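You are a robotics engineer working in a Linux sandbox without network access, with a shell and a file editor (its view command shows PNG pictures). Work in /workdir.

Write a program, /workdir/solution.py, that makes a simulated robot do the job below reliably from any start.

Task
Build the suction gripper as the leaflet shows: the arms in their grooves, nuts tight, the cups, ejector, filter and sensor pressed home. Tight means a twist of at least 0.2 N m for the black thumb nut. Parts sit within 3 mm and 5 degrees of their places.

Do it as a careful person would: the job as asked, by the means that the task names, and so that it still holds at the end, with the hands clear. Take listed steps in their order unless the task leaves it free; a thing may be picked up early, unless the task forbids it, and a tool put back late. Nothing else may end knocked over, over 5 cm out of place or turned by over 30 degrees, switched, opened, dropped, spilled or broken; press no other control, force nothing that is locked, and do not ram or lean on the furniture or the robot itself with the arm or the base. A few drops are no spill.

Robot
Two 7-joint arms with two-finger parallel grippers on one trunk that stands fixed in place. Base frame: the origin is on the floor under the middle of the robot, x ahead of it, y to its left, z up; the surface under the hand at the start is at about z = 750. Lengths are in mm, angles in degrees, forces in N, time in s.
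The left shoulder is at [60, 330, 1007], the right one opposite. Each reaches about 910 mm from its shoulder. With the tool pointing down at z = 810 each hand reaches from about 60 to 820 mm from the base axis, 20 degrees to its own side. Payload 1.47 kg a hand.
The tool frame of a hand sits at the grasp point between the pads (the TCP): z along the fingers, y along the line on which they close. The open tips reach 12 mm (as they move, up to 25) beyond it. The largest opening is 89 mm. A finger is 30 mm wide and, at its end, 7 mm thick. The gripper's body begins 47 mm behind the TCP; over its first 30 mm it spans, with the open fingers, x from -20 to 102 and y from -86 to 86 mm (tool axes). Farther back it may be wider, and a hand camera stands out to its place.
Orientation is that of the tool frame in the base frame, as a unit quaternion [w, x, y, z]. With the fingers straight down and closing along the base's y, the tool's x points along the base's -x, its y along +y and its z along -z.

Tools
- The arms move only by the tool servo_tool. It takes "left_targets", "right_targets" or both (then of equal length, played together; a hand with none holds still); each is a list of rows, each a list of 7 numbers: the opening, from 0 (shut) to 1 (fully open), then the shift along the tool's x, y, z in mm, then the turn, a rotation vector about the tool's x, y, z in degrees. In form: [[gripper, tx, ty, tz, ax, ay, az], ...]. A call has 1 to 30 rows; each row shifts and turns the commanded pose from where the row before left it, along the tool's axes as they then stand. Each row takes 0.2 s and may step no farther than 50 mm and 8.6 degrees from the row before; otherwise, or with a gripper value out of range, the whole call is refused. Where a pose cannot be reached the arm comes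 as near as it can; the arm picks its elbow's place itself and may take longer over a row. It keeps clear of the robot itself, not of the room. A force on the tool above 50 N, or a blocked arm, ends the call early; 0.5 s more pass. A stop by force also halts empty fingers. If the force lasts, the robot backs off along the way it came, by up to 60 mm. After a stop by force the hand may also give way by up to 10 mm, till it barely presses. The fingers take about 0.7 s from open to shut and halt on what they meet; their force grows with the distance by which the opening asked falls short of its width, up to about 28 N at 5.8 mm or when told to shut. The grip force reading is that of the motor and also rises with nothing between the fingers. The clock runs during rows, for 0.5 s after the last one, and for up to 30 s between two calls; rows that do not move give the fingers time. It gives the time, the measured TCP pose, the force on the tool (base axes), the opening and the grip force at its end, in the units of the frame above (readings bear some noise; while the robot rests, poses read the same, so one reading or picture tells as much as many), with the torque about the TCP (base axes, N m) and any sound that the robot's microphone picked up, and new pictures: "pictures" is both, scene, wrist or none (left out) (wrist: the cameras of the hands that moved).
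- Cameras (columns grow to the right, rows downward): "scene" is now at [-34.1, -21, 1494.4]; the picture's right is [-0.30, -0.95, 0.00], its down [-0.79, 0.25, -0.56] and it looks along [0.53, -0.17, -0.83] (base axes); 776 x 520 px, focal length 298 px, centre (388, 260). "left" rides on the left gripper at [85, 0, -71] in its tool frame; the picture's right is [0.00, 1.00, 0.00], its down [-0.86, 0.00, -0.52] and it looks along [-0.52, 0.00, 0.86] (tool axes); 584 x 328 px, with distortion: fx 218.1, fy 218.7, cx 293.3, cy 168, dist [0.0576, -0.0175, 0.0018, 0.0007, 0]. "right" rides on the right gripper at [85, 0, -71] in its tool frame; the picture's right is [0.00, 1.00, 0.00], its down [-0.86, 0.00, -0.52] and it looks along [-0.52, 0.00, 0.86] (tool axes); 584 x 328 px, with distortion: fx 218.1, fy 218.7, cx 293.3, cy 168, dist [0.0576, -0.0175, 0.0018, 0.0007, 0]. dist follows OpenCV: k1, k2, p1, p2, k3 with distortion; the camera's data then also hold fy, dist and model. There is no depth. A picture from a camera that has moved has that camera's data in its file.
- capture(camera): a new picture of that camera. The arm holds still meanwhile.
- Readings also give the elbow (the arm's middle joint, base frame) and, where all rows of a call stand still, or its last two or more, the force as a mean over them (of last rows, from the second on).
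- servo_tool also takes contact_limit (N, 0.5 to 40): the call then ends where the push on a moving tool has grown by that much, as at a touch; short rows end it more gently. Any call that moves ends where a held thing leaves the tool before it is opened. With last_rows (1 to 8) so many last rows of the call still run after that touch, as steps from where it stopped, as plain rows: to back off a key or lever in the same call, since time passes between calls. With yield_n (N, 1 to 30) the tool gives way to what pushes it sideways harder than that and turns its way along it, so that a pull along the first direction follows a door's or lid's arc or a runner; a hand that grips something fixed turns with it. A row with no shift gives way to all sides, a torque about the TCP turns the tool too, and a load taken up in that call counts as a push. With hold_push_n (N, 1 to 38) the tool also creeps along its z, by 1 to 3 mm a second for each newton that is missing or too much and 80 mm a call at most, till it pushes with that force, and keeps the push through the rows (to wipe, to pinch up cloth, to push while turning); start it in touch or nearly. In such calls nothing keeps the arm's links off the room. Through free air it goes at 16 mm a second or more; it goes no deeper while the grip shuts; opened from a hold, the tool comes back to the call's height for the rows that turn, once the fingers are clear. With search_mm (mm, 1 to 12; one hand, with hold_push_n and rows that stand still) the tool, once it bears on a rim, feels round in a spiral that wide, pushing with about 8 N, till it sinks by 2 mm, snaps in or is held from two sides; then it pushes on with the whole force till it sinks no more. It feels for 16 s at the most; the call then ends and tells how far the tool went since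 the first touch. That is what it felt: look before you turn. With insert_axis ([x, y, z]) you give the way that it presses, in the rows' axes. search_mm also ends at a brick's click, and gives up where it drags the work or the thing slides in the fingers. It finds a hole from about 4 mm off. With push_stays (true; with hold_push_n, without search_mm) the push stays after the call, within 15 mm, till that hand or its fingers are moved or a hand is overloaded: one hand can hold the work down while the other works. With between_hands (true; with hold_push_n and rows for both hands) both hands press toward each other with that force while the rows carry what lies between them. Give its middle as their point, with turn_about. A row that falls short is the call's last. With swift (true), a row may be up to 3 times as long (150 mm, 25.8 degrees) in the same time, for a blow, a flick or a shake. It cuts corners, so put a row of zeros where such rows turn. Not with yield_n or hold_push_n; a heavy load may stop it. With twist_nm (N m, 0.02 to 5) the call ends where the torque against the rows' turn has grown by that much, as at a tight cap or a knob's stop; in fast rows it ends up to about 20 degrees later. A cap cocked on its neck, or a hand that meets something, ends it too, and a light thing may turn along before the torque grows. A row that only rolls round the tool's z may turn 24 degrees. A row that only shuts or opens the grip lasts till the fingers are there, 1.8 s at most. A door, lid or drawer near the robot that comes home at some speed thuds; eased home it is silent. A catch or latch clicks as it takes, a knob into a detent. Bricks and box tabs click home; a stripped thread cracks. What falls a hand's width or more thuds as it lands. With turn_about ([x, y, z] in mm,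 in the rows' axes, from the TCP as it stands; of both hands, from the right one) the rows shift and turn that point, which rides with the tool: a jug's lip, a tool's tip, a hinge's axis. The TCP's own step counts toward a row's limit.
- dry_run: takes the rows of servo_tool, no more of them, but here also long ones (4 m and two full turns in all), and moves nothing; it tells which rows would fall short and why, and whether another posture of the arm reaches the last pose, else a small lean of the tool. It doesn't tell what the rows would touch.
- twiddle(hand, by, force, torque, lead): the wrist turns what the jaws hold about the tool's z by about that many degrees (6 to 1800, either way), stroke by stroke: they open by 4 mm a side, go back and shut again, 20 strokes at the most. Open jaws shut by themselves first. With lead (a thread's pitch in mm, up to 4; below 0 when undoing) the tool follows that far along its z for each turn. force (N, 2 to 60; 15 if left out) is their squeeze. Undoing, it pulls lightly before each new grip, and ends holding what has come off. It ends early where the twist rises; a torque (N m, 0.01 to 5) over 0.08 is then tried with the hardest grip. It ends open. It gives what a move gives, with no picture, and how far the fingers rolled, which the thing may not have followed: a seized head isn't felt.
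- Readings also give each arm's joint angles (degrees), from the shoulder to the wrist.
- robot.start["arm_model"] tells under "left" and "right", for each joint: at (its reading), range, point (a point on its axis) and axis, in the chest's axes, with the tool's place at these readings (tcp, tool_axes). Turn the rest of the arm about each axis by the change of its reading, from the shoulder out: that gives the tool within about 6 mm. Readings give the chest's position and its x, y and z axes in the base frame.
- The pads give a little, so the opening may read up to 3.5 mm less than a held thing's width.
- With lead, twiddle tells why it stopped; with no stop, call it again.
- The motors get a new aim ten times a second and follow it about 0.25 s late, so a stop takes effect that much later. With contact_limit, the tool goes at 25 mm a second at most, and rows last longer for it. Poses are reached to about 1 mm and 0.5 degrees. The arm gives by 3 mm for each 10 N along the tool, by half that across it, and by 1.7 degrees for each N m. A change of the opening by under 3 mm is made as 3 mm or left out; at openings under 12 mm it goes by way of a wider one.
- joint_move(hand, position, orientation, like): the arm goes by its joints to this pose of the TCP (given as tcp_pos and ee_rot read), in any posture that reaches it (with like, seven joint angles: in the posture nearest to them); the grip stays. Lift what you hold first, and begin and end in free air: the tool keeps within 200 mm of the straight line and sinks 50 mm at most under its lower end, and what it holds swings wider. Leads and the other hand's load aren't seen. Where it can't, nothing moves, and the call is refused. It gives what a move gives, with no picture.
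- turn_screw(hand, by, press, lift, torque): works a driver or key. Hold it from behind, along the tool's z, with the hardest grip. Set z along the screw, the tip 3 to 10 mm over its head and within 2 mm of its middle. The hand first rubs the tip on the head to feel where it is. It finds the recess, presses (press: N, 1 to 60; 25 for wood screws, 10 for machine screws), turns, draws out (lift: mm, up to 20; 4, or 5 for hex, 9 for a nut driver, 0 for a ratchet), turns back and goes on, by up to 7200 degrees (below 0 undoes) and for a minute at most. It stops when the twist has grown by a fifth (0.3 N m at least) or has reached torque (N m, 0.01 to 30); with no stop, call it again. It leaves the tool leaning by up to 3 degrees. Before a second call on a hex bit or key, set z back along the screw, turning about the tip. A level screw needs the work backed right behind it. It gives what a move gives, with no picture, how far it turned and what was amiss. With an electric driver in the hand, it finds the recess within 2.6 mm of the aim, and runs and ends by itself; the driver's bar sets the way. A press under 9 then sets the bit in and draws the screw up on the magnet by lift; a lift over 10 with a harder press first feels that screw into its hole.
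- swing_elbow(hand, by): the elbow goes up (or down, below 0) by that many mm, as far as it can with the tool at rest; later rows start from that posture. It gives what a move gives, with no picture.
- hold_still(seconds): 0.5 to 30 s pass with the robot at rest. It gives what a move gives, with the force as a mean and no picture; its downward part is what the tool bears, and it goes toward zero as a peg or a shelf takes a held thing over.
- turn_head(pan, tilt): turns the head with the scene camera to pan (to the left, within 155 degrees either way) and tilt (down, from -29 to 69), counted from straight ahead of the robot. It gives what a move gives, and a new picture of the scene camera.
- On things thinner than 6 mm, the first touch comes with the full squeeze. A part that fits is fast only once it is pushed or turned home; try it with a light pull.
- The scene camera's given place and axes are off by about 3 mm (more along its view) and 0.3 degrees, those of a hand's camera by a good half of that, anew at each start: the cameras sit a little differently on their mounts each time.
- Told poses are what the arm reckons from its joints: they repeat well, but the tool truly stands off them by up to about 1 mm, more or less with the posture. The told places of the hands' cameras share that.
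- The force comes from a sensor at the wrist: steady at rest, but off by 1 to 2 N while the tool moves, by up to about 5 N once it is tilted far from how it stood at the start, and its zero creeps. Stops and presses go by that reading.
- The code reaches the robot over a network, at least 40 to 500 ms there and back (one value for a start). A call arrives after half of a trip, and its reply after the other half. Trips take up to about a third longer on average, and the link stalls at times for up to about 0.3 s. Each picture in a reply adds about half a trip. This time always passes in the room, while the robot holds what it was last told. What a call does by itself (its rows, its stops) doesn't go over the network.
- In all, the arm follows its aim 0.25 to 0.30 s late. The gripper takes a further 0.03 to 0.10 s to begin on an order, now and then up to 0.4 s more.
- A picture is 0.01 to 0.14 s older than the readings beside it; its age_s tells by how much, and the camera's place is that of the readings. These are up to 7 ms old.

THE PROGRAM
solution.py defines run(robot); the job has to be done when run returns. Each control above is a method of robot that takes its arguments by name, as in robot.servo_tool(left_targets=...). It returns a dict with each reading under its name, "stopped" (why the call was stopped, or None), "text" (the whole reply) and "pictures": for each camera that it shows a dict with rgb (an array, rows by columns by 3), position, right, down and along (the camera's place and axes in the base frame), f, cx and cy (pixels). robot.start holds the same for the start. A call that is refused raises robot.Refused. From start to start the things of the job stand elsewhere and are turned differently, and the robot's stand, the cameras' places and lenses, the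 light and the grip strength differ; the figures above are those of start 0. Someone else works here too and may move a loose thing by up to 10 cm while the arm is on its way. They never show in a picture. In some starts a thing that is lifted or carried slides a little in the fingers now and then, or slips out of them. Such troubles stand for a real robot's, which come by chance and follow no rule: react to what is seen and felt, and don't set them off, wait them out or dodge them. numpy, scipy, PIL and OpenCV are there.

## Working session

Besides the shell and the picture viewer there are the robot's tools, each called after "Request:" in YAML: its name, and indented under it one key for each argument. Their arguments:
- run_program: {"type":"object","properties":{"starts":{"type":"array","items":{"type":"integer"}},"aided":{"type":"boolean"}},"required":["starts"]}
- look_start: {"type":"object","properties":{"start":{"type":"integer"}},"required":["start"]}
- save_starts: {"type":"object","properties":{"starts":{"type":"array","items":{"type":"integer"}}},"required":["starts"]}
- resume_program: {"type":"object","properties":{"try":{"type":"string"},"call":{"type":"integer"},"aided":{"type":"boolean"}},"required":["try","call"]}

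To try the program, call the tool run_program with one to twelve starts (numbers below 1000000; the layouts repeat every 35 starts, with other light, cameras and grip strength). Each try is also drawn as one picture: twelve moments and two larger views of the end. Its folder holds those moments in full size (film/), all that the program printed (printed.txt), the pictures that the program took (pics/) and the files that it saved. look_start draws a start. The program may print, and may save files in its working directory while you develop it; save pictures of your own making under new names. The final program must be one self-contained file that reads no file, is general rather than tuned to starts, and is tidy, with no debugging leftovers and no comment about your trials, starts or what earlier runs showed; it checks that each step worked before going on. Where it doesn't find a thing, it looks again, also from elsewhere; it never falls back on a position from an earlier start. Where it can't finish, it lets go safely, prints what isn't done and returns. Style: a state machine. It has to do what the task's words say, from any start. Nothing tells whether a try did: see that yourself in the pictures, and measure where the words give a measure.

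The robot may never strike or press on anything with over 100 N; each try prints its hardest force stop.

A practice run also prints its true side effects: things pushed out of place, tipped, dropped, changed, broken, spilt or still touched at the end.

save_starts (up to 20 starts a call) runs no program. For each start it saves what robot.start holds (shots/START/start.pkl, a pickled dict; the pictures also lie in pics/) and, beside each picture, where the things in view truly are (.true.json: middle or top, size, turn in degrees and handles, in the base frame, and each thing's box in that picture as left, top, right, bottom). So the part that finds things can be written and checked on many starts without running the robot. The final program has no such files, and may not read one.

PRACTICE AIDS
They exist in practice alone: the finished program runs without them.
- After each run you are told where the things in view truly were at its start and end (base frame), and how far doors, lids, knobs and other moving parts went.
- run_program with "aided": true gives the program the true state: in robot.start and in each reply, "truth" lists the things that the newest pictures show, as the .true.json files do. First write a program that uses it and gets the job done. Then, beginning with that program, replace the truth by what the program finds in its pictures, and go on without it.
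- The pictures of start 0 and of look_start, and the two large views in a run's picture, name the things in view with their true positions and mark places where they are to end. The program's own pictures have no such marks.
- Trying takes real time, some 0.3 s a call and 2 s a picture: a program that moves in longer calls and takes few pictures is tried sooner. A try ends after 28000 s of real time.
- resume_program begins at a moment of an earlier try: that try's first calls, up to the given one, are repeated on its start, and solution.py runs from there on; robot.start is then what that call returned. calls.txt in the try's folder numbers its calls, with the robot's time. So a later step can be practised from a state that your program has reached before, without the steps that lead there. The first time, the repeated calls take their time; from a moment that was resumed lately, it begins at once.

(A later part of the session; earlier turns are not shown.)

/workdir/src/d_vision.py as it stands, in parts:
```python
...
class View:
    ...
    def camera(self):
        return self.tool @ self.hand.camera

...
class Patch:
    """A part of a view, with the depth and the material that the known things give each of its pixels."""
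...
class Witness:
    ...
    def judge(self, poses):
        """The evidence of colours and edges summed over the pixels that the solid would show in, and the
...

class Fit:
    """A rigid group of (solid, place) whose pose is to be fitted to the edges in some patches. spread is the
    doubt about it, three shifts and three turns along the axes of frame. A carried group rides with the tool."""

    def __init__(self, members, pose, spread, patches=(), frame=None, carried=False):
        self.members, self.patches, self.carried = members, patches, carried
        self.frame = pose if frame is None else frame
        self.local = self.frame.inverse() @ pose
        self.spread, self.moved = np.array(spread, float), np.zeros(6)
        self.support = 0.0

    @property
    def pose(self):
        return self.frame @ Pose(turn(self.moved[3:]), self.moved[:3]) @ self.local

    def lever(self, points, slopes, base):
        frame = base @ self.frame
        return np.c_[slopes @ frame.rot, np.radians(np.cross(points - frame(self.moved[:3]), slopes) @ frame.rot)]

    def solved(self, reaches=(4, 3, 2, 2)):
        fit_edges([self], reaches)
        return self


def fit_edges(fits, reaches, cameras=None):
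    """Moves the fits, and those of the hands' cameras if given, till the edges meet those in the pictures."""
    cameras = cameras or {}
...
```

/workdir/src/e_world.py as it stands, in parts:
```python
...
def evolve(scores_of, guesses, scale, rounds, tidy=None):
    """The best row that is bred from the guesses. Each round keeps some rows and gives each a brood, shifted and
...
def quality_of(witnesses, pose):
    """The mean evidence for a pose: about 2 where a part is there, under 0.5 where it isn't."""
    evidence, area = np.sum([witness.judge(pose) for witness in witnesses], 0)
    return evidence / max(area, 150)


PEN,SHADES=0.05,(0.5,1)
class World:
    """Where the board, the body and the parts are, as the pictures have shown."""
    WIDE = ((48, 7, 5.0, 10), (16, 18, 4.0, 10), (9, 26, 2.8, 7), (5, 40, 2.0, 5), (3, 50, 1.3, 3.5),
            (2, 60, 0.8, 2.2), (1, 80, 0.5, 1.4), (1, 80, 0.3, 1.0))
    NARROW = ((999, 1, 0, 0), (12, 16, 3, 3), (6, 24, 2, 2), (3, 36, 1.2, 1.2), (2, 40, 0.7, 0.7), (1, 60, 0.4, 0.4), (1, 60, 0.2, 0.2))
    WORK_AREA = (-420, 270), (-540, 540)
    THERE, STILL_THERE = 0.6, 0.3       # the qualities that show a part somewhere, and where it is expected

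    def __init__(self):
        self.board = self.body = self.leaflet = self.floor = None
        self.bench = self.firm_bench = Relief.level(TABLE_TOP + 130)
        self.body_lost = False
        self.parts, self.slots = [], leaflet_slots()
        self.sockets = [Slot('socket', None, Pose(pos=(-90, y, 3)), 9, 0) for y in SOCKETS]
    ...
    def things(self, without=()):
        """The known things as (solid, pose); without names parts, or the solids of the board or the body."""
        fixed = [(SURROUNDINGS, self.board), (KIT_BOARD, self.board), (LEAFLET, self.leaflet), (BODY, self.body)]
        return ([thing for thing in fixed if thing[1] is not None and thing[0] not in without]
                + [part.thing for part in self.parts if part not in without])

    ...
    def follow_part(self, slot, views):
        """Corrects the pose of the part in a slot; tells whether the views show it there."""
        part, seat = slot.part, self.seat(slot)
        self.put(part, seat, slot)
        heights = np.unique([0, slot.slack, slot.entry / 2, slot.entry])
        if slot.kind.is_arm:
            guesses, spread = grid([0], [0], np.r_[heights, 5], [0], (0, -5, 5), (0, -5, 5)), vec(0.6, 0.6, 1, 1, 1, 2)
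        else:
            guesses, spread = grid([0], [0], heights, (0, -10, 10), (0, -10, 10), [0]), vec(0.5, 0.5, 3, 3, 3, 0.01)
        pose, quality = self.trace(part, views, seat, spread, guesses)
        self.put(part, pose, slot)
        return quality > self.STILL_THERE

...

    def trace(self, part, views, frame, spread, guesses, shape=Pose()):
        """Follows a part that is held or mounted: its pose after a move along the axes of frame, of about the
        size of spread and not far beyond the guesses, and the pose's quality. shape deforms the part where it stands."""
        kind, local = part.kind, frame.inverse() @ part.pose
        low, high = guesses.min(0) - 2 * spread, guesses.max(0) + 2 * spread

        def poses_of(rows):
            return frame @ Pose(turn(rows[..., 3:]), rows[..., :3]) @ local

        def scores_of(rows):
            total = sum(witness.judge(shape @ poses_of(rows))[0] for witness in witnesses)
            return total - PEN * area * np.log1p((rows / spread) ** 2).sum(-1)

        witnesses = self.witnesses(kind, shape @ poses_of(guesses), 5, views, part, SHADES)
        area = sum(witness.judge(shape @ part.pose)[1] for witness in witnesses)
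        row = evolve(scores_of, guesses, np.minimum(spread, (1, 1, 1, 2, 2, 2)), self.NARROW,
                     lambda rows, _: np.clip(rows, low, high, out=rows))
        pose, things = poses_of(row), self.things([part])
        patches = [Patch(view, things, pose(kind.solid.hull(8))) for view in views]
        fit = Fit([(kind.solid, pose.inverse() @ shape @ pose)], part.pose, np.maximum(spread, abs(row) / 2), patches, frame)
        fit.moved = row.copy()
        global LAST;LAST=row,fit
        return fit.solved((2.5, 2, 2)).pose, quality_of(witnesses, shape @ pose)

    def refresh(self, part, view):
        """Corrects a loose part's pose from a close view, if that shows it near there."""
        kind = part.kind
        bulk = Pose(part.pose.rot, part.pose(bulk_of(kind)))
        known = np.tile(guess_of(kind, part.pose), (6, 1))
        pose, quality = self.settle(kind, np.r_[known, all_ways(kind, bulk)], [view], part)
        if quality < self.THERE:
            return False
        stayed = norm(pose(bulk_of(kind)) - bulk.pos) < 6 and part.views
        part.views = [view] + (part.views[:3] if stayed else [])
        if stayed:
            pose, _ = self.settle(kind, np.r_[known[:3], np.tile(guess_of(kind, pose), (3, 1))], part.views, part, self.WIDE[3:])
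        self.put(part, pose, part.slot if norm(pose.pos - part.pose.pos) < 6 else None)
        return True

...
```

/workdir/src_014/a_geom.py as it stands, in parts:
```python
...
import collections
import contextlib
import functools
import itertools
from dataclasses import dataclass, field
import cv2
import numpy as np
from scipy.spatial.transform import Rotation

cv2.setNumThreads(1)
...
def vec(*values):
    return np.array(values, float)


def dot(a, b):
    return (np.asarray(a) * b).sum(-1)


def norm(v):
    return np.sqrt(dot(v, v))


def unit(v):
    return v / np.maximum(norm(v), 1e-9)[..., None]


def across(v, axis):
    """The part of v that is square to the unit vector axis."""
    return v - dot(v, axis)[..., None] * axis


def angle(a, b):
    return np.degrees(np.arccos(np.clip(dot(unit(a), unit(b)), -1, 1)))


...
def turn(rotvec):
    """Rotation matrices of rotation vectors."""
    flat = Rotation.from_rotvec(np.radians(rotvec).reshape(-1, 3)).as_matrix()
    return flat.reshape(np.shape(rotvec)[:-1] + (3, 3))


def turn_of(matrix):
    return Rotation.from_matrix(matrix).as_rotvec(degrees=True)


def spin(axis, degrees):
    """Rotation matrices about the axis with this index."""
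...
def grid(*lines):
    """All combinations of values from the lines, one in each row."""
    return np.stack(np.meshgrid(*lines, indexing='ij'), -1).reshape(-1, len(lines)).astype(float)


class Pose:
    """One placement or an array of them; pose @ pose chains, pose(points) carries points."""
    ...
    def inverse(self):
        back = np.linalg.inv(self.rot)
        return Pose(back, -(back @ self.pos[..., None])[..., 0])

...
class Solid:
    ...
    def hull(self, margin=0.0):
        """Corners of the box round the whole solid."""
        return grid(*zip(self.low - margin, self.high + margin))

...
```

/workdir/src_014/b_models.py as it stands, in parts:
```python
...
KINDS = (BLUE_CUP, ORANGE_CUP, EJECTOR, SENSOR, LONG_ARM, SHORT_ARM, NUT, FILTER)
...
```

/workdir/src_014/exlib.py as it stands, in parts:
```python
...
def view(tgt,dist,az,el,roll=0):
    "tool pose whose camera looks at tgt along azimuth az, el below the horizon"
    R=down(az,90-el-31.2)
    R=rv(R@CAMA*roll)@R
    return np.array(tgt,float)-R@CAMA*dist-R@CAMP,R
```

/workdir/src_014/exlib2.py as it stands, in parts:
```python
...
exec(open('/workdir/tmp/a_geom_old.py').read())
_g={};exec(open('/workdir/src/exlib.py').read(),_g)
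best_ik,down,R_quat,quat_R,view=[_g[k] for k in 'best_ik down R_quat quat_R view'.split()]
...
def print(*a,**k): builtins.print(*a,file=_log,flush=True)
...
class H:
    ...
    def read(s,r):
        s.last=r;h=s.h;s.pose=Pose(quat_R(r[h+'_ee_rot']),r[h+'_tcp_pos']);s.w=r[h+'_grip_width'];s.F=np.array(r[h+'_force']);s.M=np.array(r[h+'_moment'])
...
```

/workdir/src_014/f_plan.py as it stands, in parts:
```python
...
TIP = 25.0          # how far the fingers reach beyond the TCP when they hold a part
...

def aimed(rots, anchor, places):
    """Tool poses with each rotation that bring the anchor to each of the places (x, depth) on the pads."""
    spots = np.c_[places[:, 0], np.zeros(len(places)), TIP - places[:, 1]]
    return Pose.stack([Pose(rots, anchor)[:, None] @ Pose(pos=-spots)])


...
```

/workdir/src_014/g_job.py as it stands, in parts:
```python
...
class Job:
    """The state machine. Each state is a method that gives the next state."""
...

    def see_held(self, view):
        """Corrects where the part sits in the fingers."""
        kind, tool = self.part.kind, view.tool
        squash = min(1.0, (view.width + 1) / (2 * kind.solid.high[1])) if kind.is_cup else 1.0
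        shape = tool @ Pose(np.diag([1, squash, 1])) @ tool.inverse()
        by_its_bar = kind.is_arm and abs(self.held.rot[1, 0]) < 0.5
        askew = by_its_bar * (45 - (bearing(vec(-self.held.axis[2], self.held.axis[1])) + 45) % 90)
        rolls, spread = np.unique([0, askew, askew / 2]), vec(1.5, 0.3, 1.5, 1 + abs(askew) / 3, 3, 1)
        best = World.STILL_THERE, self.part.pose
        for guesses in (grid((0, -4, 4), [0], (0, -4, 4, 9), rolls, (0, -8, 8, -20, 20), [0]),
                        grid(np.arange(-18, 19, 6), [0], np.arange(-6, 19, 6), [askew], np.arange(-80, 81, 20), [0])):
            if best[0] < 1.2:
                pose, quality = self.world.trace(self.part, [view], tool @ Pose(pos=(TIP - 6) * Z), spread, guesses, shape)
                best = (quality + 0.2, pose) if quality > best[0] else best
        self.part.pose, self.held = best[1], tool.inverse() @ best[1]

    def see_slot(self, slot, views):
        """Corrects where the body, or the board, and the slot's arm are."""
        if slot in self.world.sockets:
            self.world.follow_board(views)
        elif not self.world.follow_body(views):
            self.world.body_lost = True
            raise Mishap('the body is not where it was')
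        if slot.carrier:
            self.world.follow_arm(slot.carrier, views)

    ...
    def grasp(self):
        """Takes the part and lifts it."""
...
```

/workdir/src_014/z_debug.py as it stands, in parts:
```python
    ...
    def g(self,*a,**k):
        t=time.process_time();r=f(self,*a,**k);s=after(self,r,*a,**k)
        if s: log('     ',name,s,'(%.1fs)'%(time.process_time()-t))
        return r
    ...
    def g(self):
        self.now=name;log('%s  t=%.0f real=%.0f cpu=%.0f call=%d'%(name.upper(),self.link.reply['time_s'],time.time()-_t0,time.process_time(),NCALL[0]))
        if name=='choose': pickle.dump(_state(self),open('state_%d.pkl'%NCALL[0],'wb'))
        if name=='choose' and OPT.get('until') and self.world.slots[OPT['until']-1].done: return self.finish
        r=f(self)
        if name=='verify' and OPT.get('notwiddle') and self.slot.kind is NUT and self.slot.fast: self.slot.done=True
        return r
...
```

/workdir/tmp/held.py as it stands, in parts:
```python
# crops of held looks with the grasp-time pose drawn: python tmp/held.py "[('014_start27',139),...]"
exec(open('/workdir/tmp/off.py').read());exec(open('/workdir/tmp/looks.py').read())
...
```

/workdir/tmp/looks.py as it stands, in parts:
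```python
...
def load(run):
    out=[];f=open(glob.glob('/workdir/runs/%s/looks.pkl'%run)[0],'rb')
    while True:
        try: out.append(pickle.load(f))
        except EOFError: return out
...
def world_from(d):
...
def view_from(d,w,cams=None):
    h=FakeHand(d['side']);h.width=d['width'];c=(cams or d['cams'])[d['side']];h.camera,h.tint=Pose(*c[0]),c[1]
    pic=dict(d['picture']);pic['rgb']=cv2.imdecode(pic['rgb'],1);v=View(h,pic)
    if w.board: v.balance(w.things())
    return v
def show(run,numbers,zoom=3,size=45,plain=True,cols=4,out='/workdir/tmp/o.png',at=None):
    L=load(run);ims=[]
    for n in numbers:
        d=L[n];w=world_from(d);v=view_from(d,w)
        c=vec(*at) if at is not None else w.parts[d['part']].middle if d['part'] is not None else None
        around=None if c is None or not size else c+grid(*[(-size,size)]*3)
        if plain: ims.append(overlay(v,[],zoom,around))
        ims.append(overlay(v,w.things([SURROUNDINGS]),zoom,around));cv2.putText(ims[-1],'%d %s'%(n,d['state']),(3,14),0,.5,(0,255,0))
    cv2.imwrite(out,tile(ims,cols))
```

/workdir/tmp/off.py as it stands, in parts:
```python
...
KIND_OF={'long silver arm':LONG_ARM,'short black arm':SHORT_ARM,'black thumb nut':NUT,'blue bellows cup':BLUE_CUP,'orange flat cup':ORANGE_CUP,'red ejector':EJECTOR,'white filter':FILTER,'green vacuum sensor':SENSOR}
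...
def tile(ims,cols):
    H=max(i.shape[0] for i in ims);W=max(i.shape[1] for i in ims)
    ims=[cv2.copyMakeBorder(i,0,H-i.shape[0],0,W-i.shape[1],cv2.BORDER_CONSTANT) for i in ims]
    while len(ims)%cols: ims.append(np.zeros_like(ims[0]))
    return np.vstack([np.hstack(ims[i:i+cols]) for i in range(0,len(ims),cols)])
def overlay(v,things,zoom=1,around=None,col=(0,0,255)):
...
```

```bash
cd /workdir; cat > tmp/sub.py <<'E'
def sub(f,a,b,n=1):
    f='/workdir/src/'+f+'.py';s=open(f).read();assert s.count(a)>=1,(f,a);open(f,'w').write(s.replace(a,b,n))
def swap(f,start,end,new):
    f='/workdir/src/'+f+'.py';s=open(f).read();a=s.index(start);b=s.index(end,a+1) if end else len(s);open(f,'w').write(s[:a]+new+s[b:])
E
python - <<'E'
exec(open('/workdir/tmp/sub.py').read())
swap('d_vision','class Fit:','    def solved(','''class Fit:
    """A rigid group of (solid, place) whose pose is to be fitted to the edges in some patches. spread is the doubt
    about it for each of six moves: shifts and turns in frame, by default along its axes. A carried group rides
    with the tool."""

    def __init__(self, members, pose, spread, patches=(), frame=None, moves=np.eye(6), carried=False):
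        self.members, self.patches, self.moves, self.carried = members, patches, moves, carried
        self.frame = pose if frame is None else frame
        self.local = self.frame.inverse() @ pose
        self.spread, self.moved = np.array(spread, float), np.zeros(6)
        self.support = 0.0      # the share of its edges that show

    def pose_after(self, moved):
        rows = moved @ self.moves
        return self.frame @ Pose(turn(rows[..., 3:]), rows[..., :3]) @ self.local

    @property
    def pose(self):
        return self.pose_after(self.moved)

    def lever(self, points, slopes, base):
        frame = base @ self.frame
        arms = points - frame((self.moved @ self.moves)[:3])
        return np.c_[slopes @ frame.rot, np.radians(np.cross(arms, slopes) @ frame.rot)] @ self.moves.T

''')
swap('e_world','    def trace(self, part','    def refresh(','''    def trace(self, part, views, fit, guesses):
        """Follows a part that is held or mounted by the moves of a fit, not far beyond the guesses for them.
        Gives its pose and the pose's quality."""
        shape = fit.members[0][1]
        low, high = guesses.min(0) - 2 * fit.spread, guesses.max(0) + 2 * fit.spread
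        witnesses = self.witnesses(part.kind, fit.pose_after(guesses), 5, views, part, SHADES)
        area = sum(witness.judge(fit.pose)[1] for witness in witnesses)

        def scores_of(rows):
            total = sum(witness.judge(fit.pose_after(rows) @ shape)[0] for witness in witnesses)
            return total - PEN * area * np.log1p((rows / fit.spread) ** 2).sum(-1)

        fit.moved = evolve(scores_of, guesses, np.minimum(fit.spread, (1, 1, 1, 2, 2, 2)), self.NARROW,
                           lambda rows, _: np.clip(rows, low, high, out=rows))
        quality = quality_of(witnesses, fit.pose @ shape)
        fit.spread = np.maximum(fit.spread, abs(fit.moved) / 2)
        fit.patches = [Patch(view, self.things([part]), fit.pose(part.kind.solid.hull(8))) for view in views]
        global LAST;LAST=fit.moved.copy(),fit
        return fit.solved((2.5, 2, 2)).pose, quality

    def outlined(self, part, views):
        """The fit of a part to the edges alone, which also show where it glares or mirrors."""
        patches = [Patch(view, self.things([part]), part.pose(part.kind.solid.hull(8))) for view in views]
        return Fit([(part.kind.solid, Pose())], part.pose, (1, 1, 0.3, 1, 1, 1), patches, Pose(pos=part.middle)).solved()

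''')
sub('e_world','''        pose, quality = self.trace(part, views, seat, spread, guesses)
''','''        pose, quality = self.trace(part, views, Fit([(slot.kind.solid, Pose())], seat, spread), guesses)
''')
swap('g_job','    def see_held(','    def see_slot(','''    def see_held(self, view):
        """Looks how the part has shifted and turned in the fingers since the grasp. The camera can't tell a shift
        along its line of sight, so a shift that it sees is put down mostly to the part's weight."""
        kind, tool, grasped = self.part.kind, view.tool, self.grasped
        squash = min(1.0, (view.width + 1) / (2 * kind.solid.high[1])) if kind.is_cup else 1.0
        shape = grasped.inverse() @ Pose(np.diag([1, squash, 1])) @ grasped
        plain, down = unit(np.cross(Y, grasped(kind.solid.middle) - self.hand.camera.pos)), across(-tool.rot[2], Y)
        slide = unit(plain + GRAV * dot(plain, down) * down)
        by_a_nipple = kind.is_arm and abs(grasped.rot[1, 0]) > 0.5
        spindle = unit(across(grasped.rot[:, 0 if kind.is_arm and not by_a_nipple else 2], Y))
        moves = scipy.linalg.block_diag([slide, Y, np.cross(slide, Y)], [spindle, Y, np.cross(spindle, Y)])
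        spread = (1.2, 0.3, 0.2, 3 if by_a_nipple else 0.7, 2.5, 0.7)
        guesses = grid((0, -3.5, 3.5), [0], [0], (0, -15, 15) if by_a_nipple else [0],
                       np.arange(-30, 31, 7.5) if kind.is_arm else (0, -6, 6, -12, 12), [0])
        fit = Fit([(kind.solid, shape)], tool @ grasped, spread, frame=tool @ Pose(pos=(TIP - 6) * Z), moves=moves)
        self.part.pose, _ = self.world.trace(self.part, [view], fit, guesses)
        self.held = tool.inverse() @ self.part.pose

''')
sub('e_world','PEN,SHADES=0.05,(0.5,1)','PEN,SHADES,GRAV=0.05,(0.5,1),5')
sub('a_geom','import numpy as np\n','import numpy as np\nimport scipy.linalg\n')
sub('f_plan','def aimed(','''def squeezed(kind, pose, width):
    """A part's pose in the tool's frame once the pads have shut to this width: an arm's bar rolls toward lying flat."""
    if not kind.is_arm or abs(pose.rot[1, 0]) > 0.5:
        return pose
    askew = 45 - (np.degrees(np.arctan2(pose.rot[1, 2], pose.rot[1, 1])) + 45) % 90
    rolled = pose @ Pose(pos=7 * Z) @ Pose(spin(0, -askew * np.linspace(0, 1, 20))) @ Pose(pos=-7 * Z)
    return rolled[abs(np.ptp(rolled(kind.solid.corners[0])[..., 1], axis=-1) - width).argmin()]


def aimed(''')
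E
cat > tmp/t6.py <<'E'
# offline test of see_held on run 014: t6.py 'PEN=..;..' ...
exec(open('/workdir/tmp/off.py').read());exec(open('/workdir/tmp/looks.py').read())
import types
for a in sys.argv[1:2]: exec(a)
out=[]
for run in sorted(glob.glob('runs/014_*')):
    run=run[5:];prior=None
    for n,d in enumerate(load(run)):
        if d['held'] is None or d['part'] is None: prior=None;continue
        k=KINDS[d['parts'][d['part']][0]]
        if prior is None or prior[0]!=d['part'] or d['state']=='carry' and step>0 and False: prior=d['part'],squeezed(k,Pose(*d['held']),d['width']);step=-1;ok=True
        step+=1
        if step not in (0,1,3) or d['width']<6: continue
        w=world_from(d);v=view_from(d,w);part=w.parts[d['part']];p0=v.tool@prior[1];m0=p0(k.solid.middle)
        T=[t for t in d['truth'] if KIND_OF.get(t['name']) is k and 'centre' in t]
        if not T: continue
        t=min(T,key=lambda t:norm(m0-t['centre']));part.pose=p0
        J=types.SimpleNamespace(part=part,grasped=prior[1],hand=v.hand,world=w);Job.see_held(J,v)
        e0=m0-t['centre'];e1=part.middle-t['centre']
        out.append(dict(run=run,n=n,kind=k.name,step=step,state=d['state'],e0=e0,e1=e1,t0=angle(p0.axis,Z),t1=angle(part.pose.axis,Z),tt=t['tilt'],row=LAST[0],moved=LAST[1].moved,sup=LAST[1].support,w=d['width'],rot=np.array(v.tool.rot)))
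pickle.dump(out,open('tmp/t6_%s.pkl'%sys.argv[2],'wb'))
E
cat > tmp/t7.py <<'E'
import pickle,sys,numpy as np
np.set_printoptions(precision=1,suppress=True,linewidth=200)
out=pickle.load(open('/workdir/tmp/t6_%s.pkl'%sys.argv[1],'rb'));N=np.linalg.norm
for k in dict.fromkeys(o['kind'] for o in out):
    R=[o for o in out if o['kind']==k and N(o['e0'])<7 and ('arm' not in k or o['tt']<10)]
    f=lambda key:np.array([N(o[key][:2]) for o in R]);g=lambda key:np.array([abs(o[key]-o['tt']) for o in R]);z=lambda key:np.array([o[key][2] for o in R])
    P=lambda a:np.percentile(a,(50,90,100))
    print('%-10s n%3d lat prior %s new %s | z %.1f+-%.1f %.1f+-%.1f | tilt %s %s | sup %s'%(k,len(R),P(f('e0')),P(f('e1')),z('e0').mean(),z('e0').std(),z('e1').mean(),z('e1').std(),P(g('t0')),P(g('t1')),np.percentile([o['sup'] for o in R],(0,10,50))))
if len(sys.argv)>2:
  for o in out:
    if abs(o['t1']-o['tt'])>float(sys.argv[2]) or abs(o['t0']-o['tt'])>float(sys.argv[2]): print(o['run'][9:],o['n'],o['kind'],o['state'],'w',o['w'],'e',o['e0'],o['e1'],'tilt %.0f %.0f true %.0f'%(o['t0'],o['t1'],o['tt']),o['moved'],'%.1f'%o['sup'])
E
(time python tmp/t6.py 'PEN=0.05' a) 2>&1 | tail -8 & python tmp/t6.py 'PEN=0.15' b; wait; python tmp/t7.py a 7; python tmp/t7.py b
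```

```text
real	1m48.446s
user	1m46.077s
sys	0m1.113s
blue cup   n136 lat prior [1.2 2.  6.7] new [1.1 1.8 6.1] | z -0.1+-1.1 0.2+-0.7 | tilt [ 0.5  1.8 24.1] [0.5 1.3 7.5] | sup [0.3 0.5 0.7]
long arm   n 68 lat prior [1.  1.9 6.6] new [1.1 1.7 2.6] | z 1.1+-0.9 0.7+-1.2 | tilt [ 0.2  1.1 25.3] [0.5 1.4 3.7] | sup [0.2 0.6 0.7]
short arm  n 36 lat prior [1.  1.8 2.2] new [ 1.1  1.7 19.7] | z 0.8+-0.8 0.8+-2.1 | tilt [0.2 0.8 2.8] [ 0.4  1.2 28.7] | sup [0.1 0.5 0.7]
thumb nut  n104 lat prior [1.  1.9 2.6] new [1.  1.7 2.4] | z 0.2+-0.7 0.6+-0.5 | tilt [0.4 1.8 4.2] [0.7 1.7 3.2] | sup [0.3 0.8 0.9]
orange cup n 58 lat prior [1.4 2.  2.4] new [1.3 1.8 2.2] | z 0.1+-0.7 0.2+-0.8 | tilt [0.6 1.6 8.5] [0.5 2.3 7.3] | sup [0.2 0.6 0.8]
ejector    n 49 lat prior [1.1 2.3 2.6] new [0.9 2.3 2.7] | z -0.0+-1.1 0.1+-0.9 | tilt [0.4 2.7 3.3] [1.  2.7 5.8] | sup [0.4 0.6 0.8]
filter     n 41 lat prior [1.1 2.3 2.6] new [1.  2.1 2.9] | z 0.1+-1.1 0.2+-1.2 | tilt [ 1.   3.  11.3] [0.9 1.9 5.6] | sup [0.1 0.6 0.7]
sensor     n 20 lat prior [0.6 1.2 1.7] new [0.7 1.8 2. ] | z 0.8+-1.3 0.1+-1.4 | tilt [0.2 0.9 4.8] [ 1.   5.2 12. ] | sup [0.1 0.4 0.6]
13 15 long arm mount w 9.9 e [ 1.  -0.7 56.1] [ 5.2 -0.8 54.7] tilt 0 26 true 0 [  0.2   0.1   0.    0.2 -26.7   0.4] 0.2
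20 89 blue cup carry w 29.2 e [3.9 4.  3.9] [3.5 3.8 1.7] tilt 71 54 true 47 [ 1.1  0.5  0.  -0.  16.7 -0.2] 0.4
20 90 blue cup mount w 29.2 e [4.5 5.  1.9] [4.  4.6 0. ] tilt 60 43 true 36 [ 0.9  0.3  0.  -0.1 16.6 -0.2] 0.3
20 92 blue cup mount w 29.2 e [3.9 4.9 3.3] [3.5 4.6 1.4] tilt 66 49 true 42 [ 0.9  0.2  0.  -0.1 17.  -0.3] 0.4
20 112 blue cup carry w 29.2 e [3.8 6.  3.8] [3.6 5.4 1.1] tilt 71 53 true 45 [ 1.8  0.2  0.  -0.1 18.2 -0.3] 0.4
20 113 blue cup mount w 29.2 e [4.1 5.6 1.7] [ 3.6  5.  -0.7] tilt 51 36 true 25 [ 2.   0.1 -0.  -0.  15.2 -0.1] 0.3
20 115 blue cup mount w 29.2 e [4.6 5.8 1.7] [ 4.1  5.2 -0.6] tilt 53 37 true 27 [ 1.8  0.2 -0.  -0.  15.4 -0.1] 0.4
20 120 blue cup carry w 29.6 e [5.8 7.8 1.7] [5.4 7.4 2. ] tilt 68 53 true 44 [-1.   0.2 -0.  -0.  14.5 -0. ] 0.3
20 121 blue cup mount w 29.6 e [ 5.9  7.1 -0.6] [ 5.4  6.6 -0.1] tilt 53 40 true 30 [-0.9  0.2 -0.  -0.  13.2  0. ] 0.3
20 123 blue cup mount w 29.6 e [ 5.1  5.6 -5.4] [ 5.1  5.8 -3.5] tilt 26 23 true 6 [-2.   0.1  0.1 -0.   2.6 -0.2] 0.4
27 117 orange cup mount w 24.3 e [ 1.2 -1.  -2. ] [ 1.1 -0.9 -1.1] tilt 0 2 true 9 [-0.9 -0.1  0.  -0.2  2.   0.1] 0.3
27 169 sensor carry w 24.0 e [0.3 0.1 0.6] [ 1.1  1.2 -1.9] tilt 91 82 true 90 [-0.1 -0.   0.1 -0.  -8.7  0.1] 0.4
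27 170 sensor set_down w 24.0 e [0.2 0.3 0.3] [-0.6  0.6 -3.5] tilt 105 93 true 105 [ -0.2   0.    0.    0.1 -12.2  -0.3] 0.5
30 21 long arm carry w 12.4 e [-2.7 -8.4  9.7] [-1.   0.7  2.1] tilt 45 40 true 33 [-0.8  0.2  0.1 -8.3 -5.9  0.3] 0.5
30 22 long arm set_down w 12.4 e [ -0.7 -13.6   3.4] [ 1.5 12.7 -2.3] tilt 14 13 true 2 [ -0.2   0.1   0.  -19.8  -1.   -0.2] 0.1
30 27 long arm carry w 12.4 e [-2.7 -6.  25.2] [ 5.3 -3.8 -2.9] tilt 93 93 true 71 [ -2.9  -0.1  -0.  -20.2  -0.2   0.1] 0.1
30 28 long arm set_down w 12.4 e [ 43.6 -11.5  10. ] [ 41.7 -12.3  22.3] tilt 3 32 true 10 [ -5.9   0.    0.    0.1 -32.7   0.1] 0.2
32 34 short arm set_down w 12.2 e [-1.5  0.3  0.8] [ 0.7 -8.8 10.4] tilt 3 32 true 3 [ -0.4  -0.1   0.    8.9 -34.7  -0.2] 0.1
34 22 long arm mount w 19.9 e [5.3 1.1 4.8] [1.2 1.1 3.5] tilt 0 27 true 25 [ 0.3 -0.1  0.1 -0.4 26.3  0.2] 0.5
34 24 long arm mount w 19.9 e [6.5 0.9 1.5] [2.5 0.7 8.1] tilt 25 4 true 0 [-5.7  0.1  0.2 -0.9 21.7  0.2] 0.2
34 34 short arm set_down w 12.3 e [-0.7  0.2  1.7] [ -0.6 -19.7   7. ] tilt 5 21 true 5 [-2.5  0.1 -0.  20.4 15.7 -0.7] 0.1
34 190 filter set_down w 22.0 e [-0.6  0.3  3.8] [-1.1  1.3  0.7] tilt 88 100 true 99 [ 1.1 -0.4  0.  -0.3 12.  -0.6] 0.6
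35 110 long arm carry w 15.2 e [1. 1. 1.] [1.3 0.7 0.2] tilt 106 106 true 92 [ 1.  -0.1 -0.1  0.2 -0.2  0. ] 0.4
35 111 long arm set_down w 14.4 e [1.3 1.  3.2] [1.4 0.7 1.6] tilt 90 90 true 82 [ 1.9 -0.  -0.  -0.  -0.6 -0. ] 0.4
35 115 long arm carry w 12.4 e [ 6.9  3.1 21.5] [ 1.6  9.  -5.6] tilt 96 96 true 76 [ -2.4  -0.1  -0.  -19.5   0.3  -0.6] 0.2
35 116 long arm set_down w 12.4 e [  1.5 -17.   -2.2] [ 0.4 -9.8 13.7] tilt 6 34 true 12 [ -4.9   0.1  -0.   -4.5 -37.9  -1.4] 0.3
46 19 long arm set_down w 12.5 e [16.2  1.5  3.5] [-3.2 -0.9 10. ] tilt 4 29 true 12 [ -0.1   0.2  -0.   10.4 -33.5   0.2] 0.2
46 21 long arm set_down w 12.5 e [23.9 -1.8  6.7] [-6.2 -2.9 -4.3] tilt 41 5 true 12 [ -0.6  -0.1   0.   18.8 -35.7  -0.5] 0.2
blue cup   n136 lat prior [1.2 2.  6.7] new [1.1 1.8 6.7] | z -0.1+-1.1 0.2+-0.8 | tilt [ 0.5  1.8 24.1] [ 0.5  1.3 24.6] | sup [0.2 0.5 0.7]
long arm   n 68 lat prior [1.  1.9 6.6] new [1.  1.7 6.6] | z 1.1+-0.9 0.6+-0.8 | tilt [ 0.2  1.1 25.3] [ 0.4  1.2 25.6] | sup [0.1 0.6 0.7]
short arm  n 36 lat prior [1.  1.8 2.2] new [1.  1.7 2. ] | z 0.8+-0.8 0.3+-0.7 | tilt [0.2 0.8 2.8] [0.3 1.  2.5] | sup [0.4 0.5 0.6]
thumb nut  n104 lat prior [1.  1.9 2.6] new [1.  1.7 2.4] | z 0.2+-0.7 0.6+-0.5 | tilt [0.4 1.8 4.2] [0.7 1.7 3.2] | sup [0.3 0.8 0.9]
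orange cup n 58 lat prior [1.4 2.  2.4] new [1.3 1.8 2.2] | z 0.1+-0.7 0.2+-0.8 | tilt [0.6 1.6 8.5] [0.5 2.3 7. ] | sup [0.3 0.6 0.7]
ejector    n 49 lat prior [1.1 2.3 2.6] new [0.9 2.3 2.7] | z -0.0+-1.1 -0.1+-0.9 | tilt [0.4 2.7 3.3] [1.  2.8 5.8] | sup [0.3 0.5 0.7]
filter     n 41 lat prior [1.1 2.3 2.6] new [1.  2.  2.8] | z 0.1+-1.1 0.2+-1.1 | tilt [ 1.   3.  11.3] [1.  1.8 3.1] | sup [0.1 0.5 0.7]
sensor     n 20 lat prior [0.6 1.2 1.7] new [0.7 1.8 1.9] | z 0.8+-1.3 0.4+-0.9 | tilt [0.2 0.9 4.8] [0.7 2.5 3.8] | sup [0.1 0.5 0.6]
```

```bash
cd /workdir; cat > tmp/t8.py <<'E'
exec(open('/workdir/tmp/off.py').read());exec(open('/workdir/tmp/looks.py').read())
ims=[]
for run,n0,n in [('30',21,21),('30',27,27),('30',27,28),('35',115,115),('46',18,19),('32',33,34)]:
    L=load('014_start'+run);d=L[n];w=world_from(d);v=view_from(d,w);k=KINDS[d['parts'][d['part']][0]]
    p=v.tool@Pose(*L[n0]['held']);im=overlay(v,[(k.solid,p)]);cv2.putText(im,'%s %d'%(run,n),(3,14),0,.5,(0,255,0));ims.append(cv2.resize(im,None,fx=.7,fy=.7))
    h=Pose(*L[n0]['held']);print(run,n,'tool axis',v.tool.axis,'nipple axis in tool',h.axis,'base',[x for x in h(vec(k.reach,0,18)[None]*[[1,1,1],[-1,1,1]]) if abs(x[1])<20])
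cv2.imwrite('tmp/o.png',tile(ims,3))
E
python tmp/t8.py
```

```text
30 21 tool axis [-0.01 -0.26 -0.96] nipple axis in tool [-0.5   0.   -0.87] base [array([ 5.09,  0.  , 31.87])]
30 27 tool axis [ 0.1  -0.73 -0.67] nipple axis in tool [-0.71  0.   -0.71] base [array([ 0.23,  0.  , 34.15])]
30 28 tool axis [-0.7  -0.04 -0.72] nipple axis in tool [-0.71  0.   -0.71] base [array([ 0.23,  0.  , 34.15])]
35 115 tool axis [ 0.56  0.55 -0.63] nipple axis in tool [-0.71  0.   -0.71] base [array([-0.41,  0.  , 33.87])]
46 19 tool axis [-0.44 -0.   -0.9 ] nipple axis in tool [-0.5   0.   -0.87] base [array([ 5.44,  0.  , 34.24])]
32 34 tool axis [-0.   -0.67 -0.74] nipple axis in tool [-0.71  0.   -0.71] base [array([-0.49,  0.  , 34.32])]
```

View /workdir/tmp/o.png

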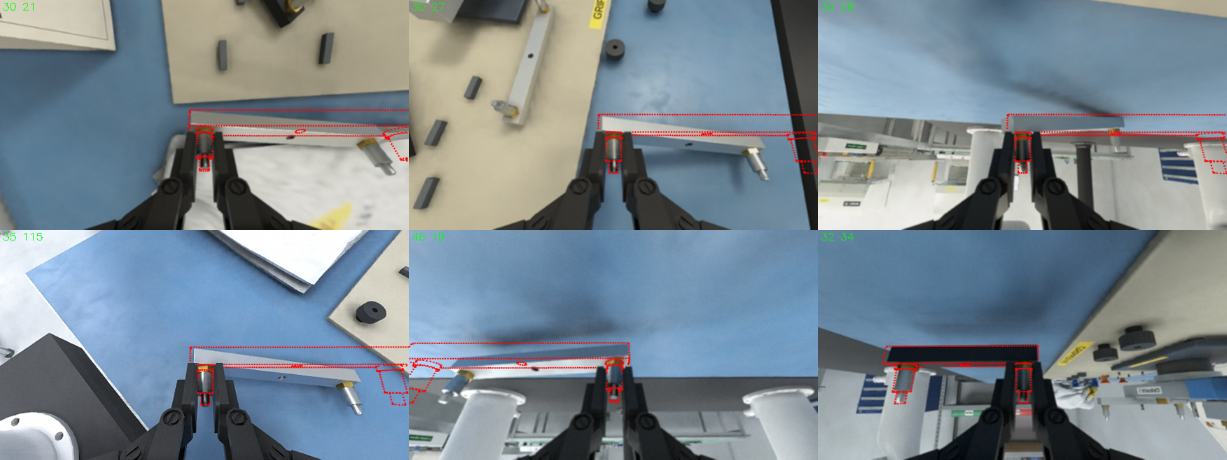

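```bash
cd /workdir; python - <<'E'
exec(open('/workdir/tmp/sub.py').read())
swap('e_world','    def trace(self, part','    def outlined(','''    def trace(self, part, views, fit, guesses):
        """Follows a part that is held or mounted by the moves of a fit, not far beyond the guesses for them, and
        only if the edges bear that out. Gives its pose and the pose's quality."""
        shape, things = fit.members[0][1], self.things([part])
        low, high = guesses.min(0) - 2 * fit.spread, guesses.max(0) + 2 * fit.spread
        witnesses = self.witnesses(part.kind, fit.pose_after(guesses), 5, views, part, self.SHADES)
        area = sum(witness.judge(fit.pose)[1] for witness in witnesses)

        def scores_of(rows):
            total = sum(witness.judge(fit.pose_after(rows) @ shape)[0] for witness in witnesses)
            return total - 0.05 * area * np.log1p((rows / fit.spread) ** 2).sum(-1)

        row = evolve(scores_of, guesses, np.minimum(fit.spread, (1, 1, 1, 2, 2, 2)), self.NARROW,
                     lambda rows, _: np.clip(rows, low, high, out=rows))
        around = fit.pose_after(np.array([0 * row, row]))(part.kind.solid.hull(8)).reshape(-1, 3)
        fit.patches = [Patch(view, things, around) for view in views]
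        moved = copy.copy(fit)
        moved.moved, moved.spread = row, np.maximum(fit.spread, abs(row) / 2)
        if moved.solved((2.5, 2, 2)).support > fit.solved((2.5, 2, 2)).support + 0.02 * norm(row / fit.spread) - 0.04:
            fit = moved
        global LAST;LAST=row,fit
        return fit.pose, quality_of(witnesses, fit.pose @ shape)

''')
sub('e_world','PEN,SHADES,GRAV=0.05,(0.5,1),5\n','')
sub('e_world','''    WORK_AREA =''','''    SHADES = 0.5, 1.0       # by how much the log brightness of a part may sink under the hand
    WORK_AREA =''')
sub('a_geom','import contextlib\n','import contextlib\nimport copy\n')
sub('g_job','GRAV *','5 *')
swap('g_job','        spread = (1.2, 0.3','        fit = Fit([(kind.solid, shape)]','''        swivels = np.arange(-48, 49, 8) if by_a_nipple else [0]
        pivots = np.arange(-30, 31, 6) if kind.is_arm and not by_a_nipple else (0, -6, 6, -12, 12)
        guesses = grid((0, -3.5, 3.5), [0], [0], swivels, pivots, [0])
        spread = (1.2, 0.3, 0.2, 0.7 + max(swivels) / 6, 1.2 + max(pivots) / 12, 0.7)
''')
E
python tmp/t6.py 'pass' a; python tmp/t7.py a 7 | grep -v "^20 .*blue"
```

```text
blue cup   n136 lat prior [1.2 2.  6.7] new [1.  1.8 6.1] | z -0.1+-1.1 0.2+-0.8 | tilt [ 0.5  1.8 24.1] [ 0.5  1.2 22.6] | sup [0.3 0.5 0.7]
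long arm   n 68 lat prior [1.  1.9 6.6] new [1.  1.6 6.6] | z 1.1+-0.9 0.5+-0.8 | tilt [ 0.2  1.1 25.3] [ 0.5  1.5 25.3] | sup [0.1 0.6 0.7]
short arm  n 36 lat prior [1.  1.8 2.2] new [1.  1.7 1.9] | z 0.8+-0.8 0.3+-0.8 | tilt [0.2 0.8 2.8] [0.4 1.4 2.4] | sup [0.4 0.6 0.7]
thumb nut  n104 lat prior [1.  1.9 2.6] new [1.  1.7 2.4] | z 0.2+-0.7 0.6+-0.5 | tilt [0.4 1.8 4.2] [0.6 1.7 3.3] | sup [0.7 0.8 0.9]
orange cup n 58 lat prior [1.4 2.  2.4] new [1.3 1.8 2.2] | z 0.1+-0.7 0.2+-0.8 | tilt [0.6 1.6 8.5] [0.5 2.2 7.8] | sup [0.2 0.6 0.8]
ejector    n 49 lat prior [1.1 2.3 2.6] new [0.9 2.2 2.7] | z -0.0+-1.1 0.1+-0.9 | tilt [0.4 2.7 3.3] [0.9 2.8 5.5] | sup [0.4 0.6 0.8]
filter     n 41 lat prior [1.1 2.3 2.6] new [1.  2.  2.8] | z 0.1+-1.1 0.1+-0.9 | tilt [ 1.   3.  11.3] [1.  1.7 3.3] | sup [0.3 0.6 0.7]
sensor     n 20 lat prior [0.6 1.2 1.7] new [0.6 1.8 2. ] | z 0.8+-1.3 0.5+-1.0 | tilt [0.2 0.9 4.8] [0.8 2.4 4. ] | sup [0.1 0.4 0.7]
13 15 long arm mount w 9.9 e [ 1.  -0.7 56.1] [ 2.8 -0.6 55.7] tilt 0 11 true 0 [  0.1  -0.1  -0.   -0.3 -11.    0.3] 0.2
27 117 orange cup mount w 24.3 e [ 1.2 -1.  -2. ] [ 1.  -1.  -0.9] tilt 0 1 true 9 [-1.1 -0.1  0.1 -0.1  1.5  0.1] 0.3
30 21 long arm carry w 12.4 e [-2.7 -8.4  9.7] [-1.   0.6  1. ] tilt 45 36 true 33 [ 0.5  0.2 -0.  -8.  -9.6  0.4] 0.7
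30 22 long arm set_down w 12.4 e [ -0.7 -13.6   3.4] [ 1.6 13.2 -1.3] tilt 14 13 true 2 [ -1.   -0.    0.  -20.   -1.   -0.4] 0.2
30 27 long arm carry w 12.4 e [-2.7 -6.  25.2] [ 15.4  -4.8 -16.1] tilt 93 93 true 71 [ -0.5  -0.3  -0.  -33.   -0.2   0. ] 0.3
30 28 long arm set_down w 12.4 e [ 43.6 -11.5  10. ] [ 43.5 -11.6  10.1] tilt 3 3 true 10 [-0.3  0.1  0.  -0.1  0.8  0.1] 0.1
34 22 long arm mount w 19.9 e [5.3 1.1 4.8] [1.3 1.1 2.5] tilt 0 27 true 25 [ 1.4 -0.1  0.  -0.3 26.7  0.1] 0.4
34 24 long arm mount w 19.9 e [6.5 0.9 1.5] [6.5 1.  1.2] tilt 25 25 true 0 [ 0.3 -0.1 -0.  -0.1  0.  -0. ] 0.1
34 190 filter set_down w 22.0 e [-0.6  0.3  3.8] [-1.1  1.3  0.7] tilt 88 100 true 99 [ 1.1 -0.4  0.  -0.3 12.  -0.6] 0.6
35 110 long arm carry w 15.2 e [1. 1. 1.] [1.2 0.8 0.5] tilt 106 106 true 92 [ 0.5 -0.  -0.1  0.2  0.2 -0. ] 0.4
35 111 long arm set_down w 14.4 e [1.3 1.  3.2] [1.4 0.7 1.6] tilt 90 90 true 82 [ 1.3  0.   0.  -0.4  0.6 -0.2] 0.5
35 115 long arm carry w 12.4 e [ 6.9  3.1 21.5] [ -3.1  18.6 -19.5] tilt 96 97 true 76 [ -0.8  -0.1  -0.  -32.8   0.3  -0.2] 0.2
46 19 long arm set_down w 12.5 e [16.2  1.5  3.5] [16.3  1.6  3.4] tilt 4 4 true 12 [ 0.2 -0.1 -0.  -0.1  0.1  0. ] 0.1
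46 21 long arm set_down w 12.5 e [23.9 -1.8  6.7] [26.3 -2.2  8.6] tilt 41 41 true 12 [ 0.1 -0.1 -0.  -2.3  0.  -0. ] 0.0
```

```bash
cd /workdir; python - <<'E'
exec(open('/workdir/tmp/sub.py').read())
sub('g_job','if kind.is_arm and not by_a_nipple else (0, -6','if kind.is_arm else (0, -6')
sub('g_job','''        self.held = tool.inverse() @ self.part.pose

''','''        self.held = tool.inverse() @ self.part.pose
        if norm(turn_of(grasped.rot.T @ self.held.rot)) > 8:
            self.grasped = self.held

''')
s=open('tmp/t6.py').read()
s=s.replace("Job.see_held(J,v)","Job.see_held(J,v);prior=prior[0],J.grasped").replace("if step not in (0,1,3) or","if not KINDS[d['parts'][d['part']][0]].is_arm or")
open('tmp/t6.py','w').write(s)
E
python tmp/t6.py 'pass' a; python tmp/t7.py a 5 | grep -v "^20 .*blue"
```

```text
long arm   n 98 lat prior [1.1 2.  2.4] new [1.  1.7 2.4] | z 1.1+-0.9 0.6+-1.0 | tilt [0.2 1.2 2.6] [ 0.5  1.4 22.7] | sup [0.4 0.6 0.7]
short arm  n 51 lat prior [1.  1.8 2.2] new [0.9 1.7 1.9] | z 0.9+-0.8 0.3+-0.9 | tilt [0.3 1.1 2.8] [0.4 1.3 2.3] | sup [0.4 0.6 0.6]
13 15 long arm mount w 9.9 e [ 1.  -0.7 56.1] [ 2.8 -0.6 55.7] tilt 0 11 true 0 [  0.1  -0.1  -0.   -0.3 -11.    0.3] 0.2
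30 21 long arm carry w 12.4 e [-2.7 -8.4  9.7] [-1.   0.5 -0.1] tilt 45 34 true 33 [  1.5   0.2  -0.   -8.  -11.6   0.6] 0.7
30 22 long arm set_down w 12.4 e [-1.1 -0.8 -0.2] [-1.6  1.7  6.5] tilt 2 25 true 2 [ -0.9  -0.2   0.    1.8 -26.8   0.5] 0.4
30 27 long arm carry w 12.4 e [-2.7 -6.  25.2] [ 14.4  -5.  -14.8] tilt 93 93 true 71 [ -0.5  -0.3  -0.  -31.9   0.7  -0.3] 0.3
30 28 long arm set_down w 12.4 e [ 2.3  2.2 10.6] [ 2.7  1.7 11.1] tilt 2 2 true 10 [-0.3  0.1 -0.   0.4  0.  -0.2] 0.2
32 33 short arm carry w 12.2 e [-0.8  0.7  0.8] [-0.7  0.8  0.5] tilt 96 92 true 90 [ 1.3 -0.1  0.   0.9 -3.2  0.2] 0.7
34 22 long arm mount w 19.9 e [5.3 1.1 4.8] [1.3 1.1 2.5] tilt 0 27 true 25 [ 1.4 -0.1  0.  -0.3 26.7  0.1] 0.4
35 42 long arm carry w 14.4 e [1.1 0.6 0.6] [ 1.4  0.3 -0.3] tilt 99 99 true 93 [ 1.  -0.1  0.   0.6  0.7  0.1] 0.7
35 43 long arm set_down w 14.4 e [0.8 1.3 0.3] [ 1.1  0.6 -2. ] tilt 91 92 true 86 [ 2.4 -0.2 -0.2 -0.1  0.   0.1] 0.7
35 110 long arm carry w 15.2 e [1. 1. 1.] [1.2 0.8 0.5] tilt 106 106 true 92 [ 0.5 -0.  -0.1  0.2  0.2 -0. ] 0.4
35 111 long arm set_down w 14.4 e [1.3 1.  3.2] [1.4 0.7 1.6] tilt 90 90 true 82 [ 1.3  0.   0.  -0.4  0.6 -0.2] 0.5
35 115 long arm carry w 12.4 e [ 6.9  3.1 21.5] [ -3.2  18.1 -19.8] tilt 96 97 true 76 [ -2.   -0.2   0.  -32.3   0.4   0.1] 0.4
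35 116 long arm set_down w 12.4 e [15.  25.9 -3. ] [  2.2 -38.8  20.7] tilt 7 28 true 12 [ -5.2  -0.   -0.   47.3 -35.3  -0.7] 0.4
46 19 long arm set_down w 12.5 e [16.2  1.5  3.5] [16.3  1.6  3.4] tilt 4 5 true 12 [ 0.2 -0.1 -0.   0.1  0.6  0.1] 0.1
46 20 long arm carry w 12.2 e [ 9.4  2.7 23.7] [ 9.6  2.7 23.8] tilt 114 114 true 55 [ 0.2  0.   0.   0.2  0.3 -0. ] 0.1
46 21 long arm set_down w 12.5 e [23.9 -1.8  6.7] [-6.2 -2.8 -4.3] tilt 41 4 true 12 [ -0.1  -0.2   0.   18.6 -36.7  -0.3] 0.2
```

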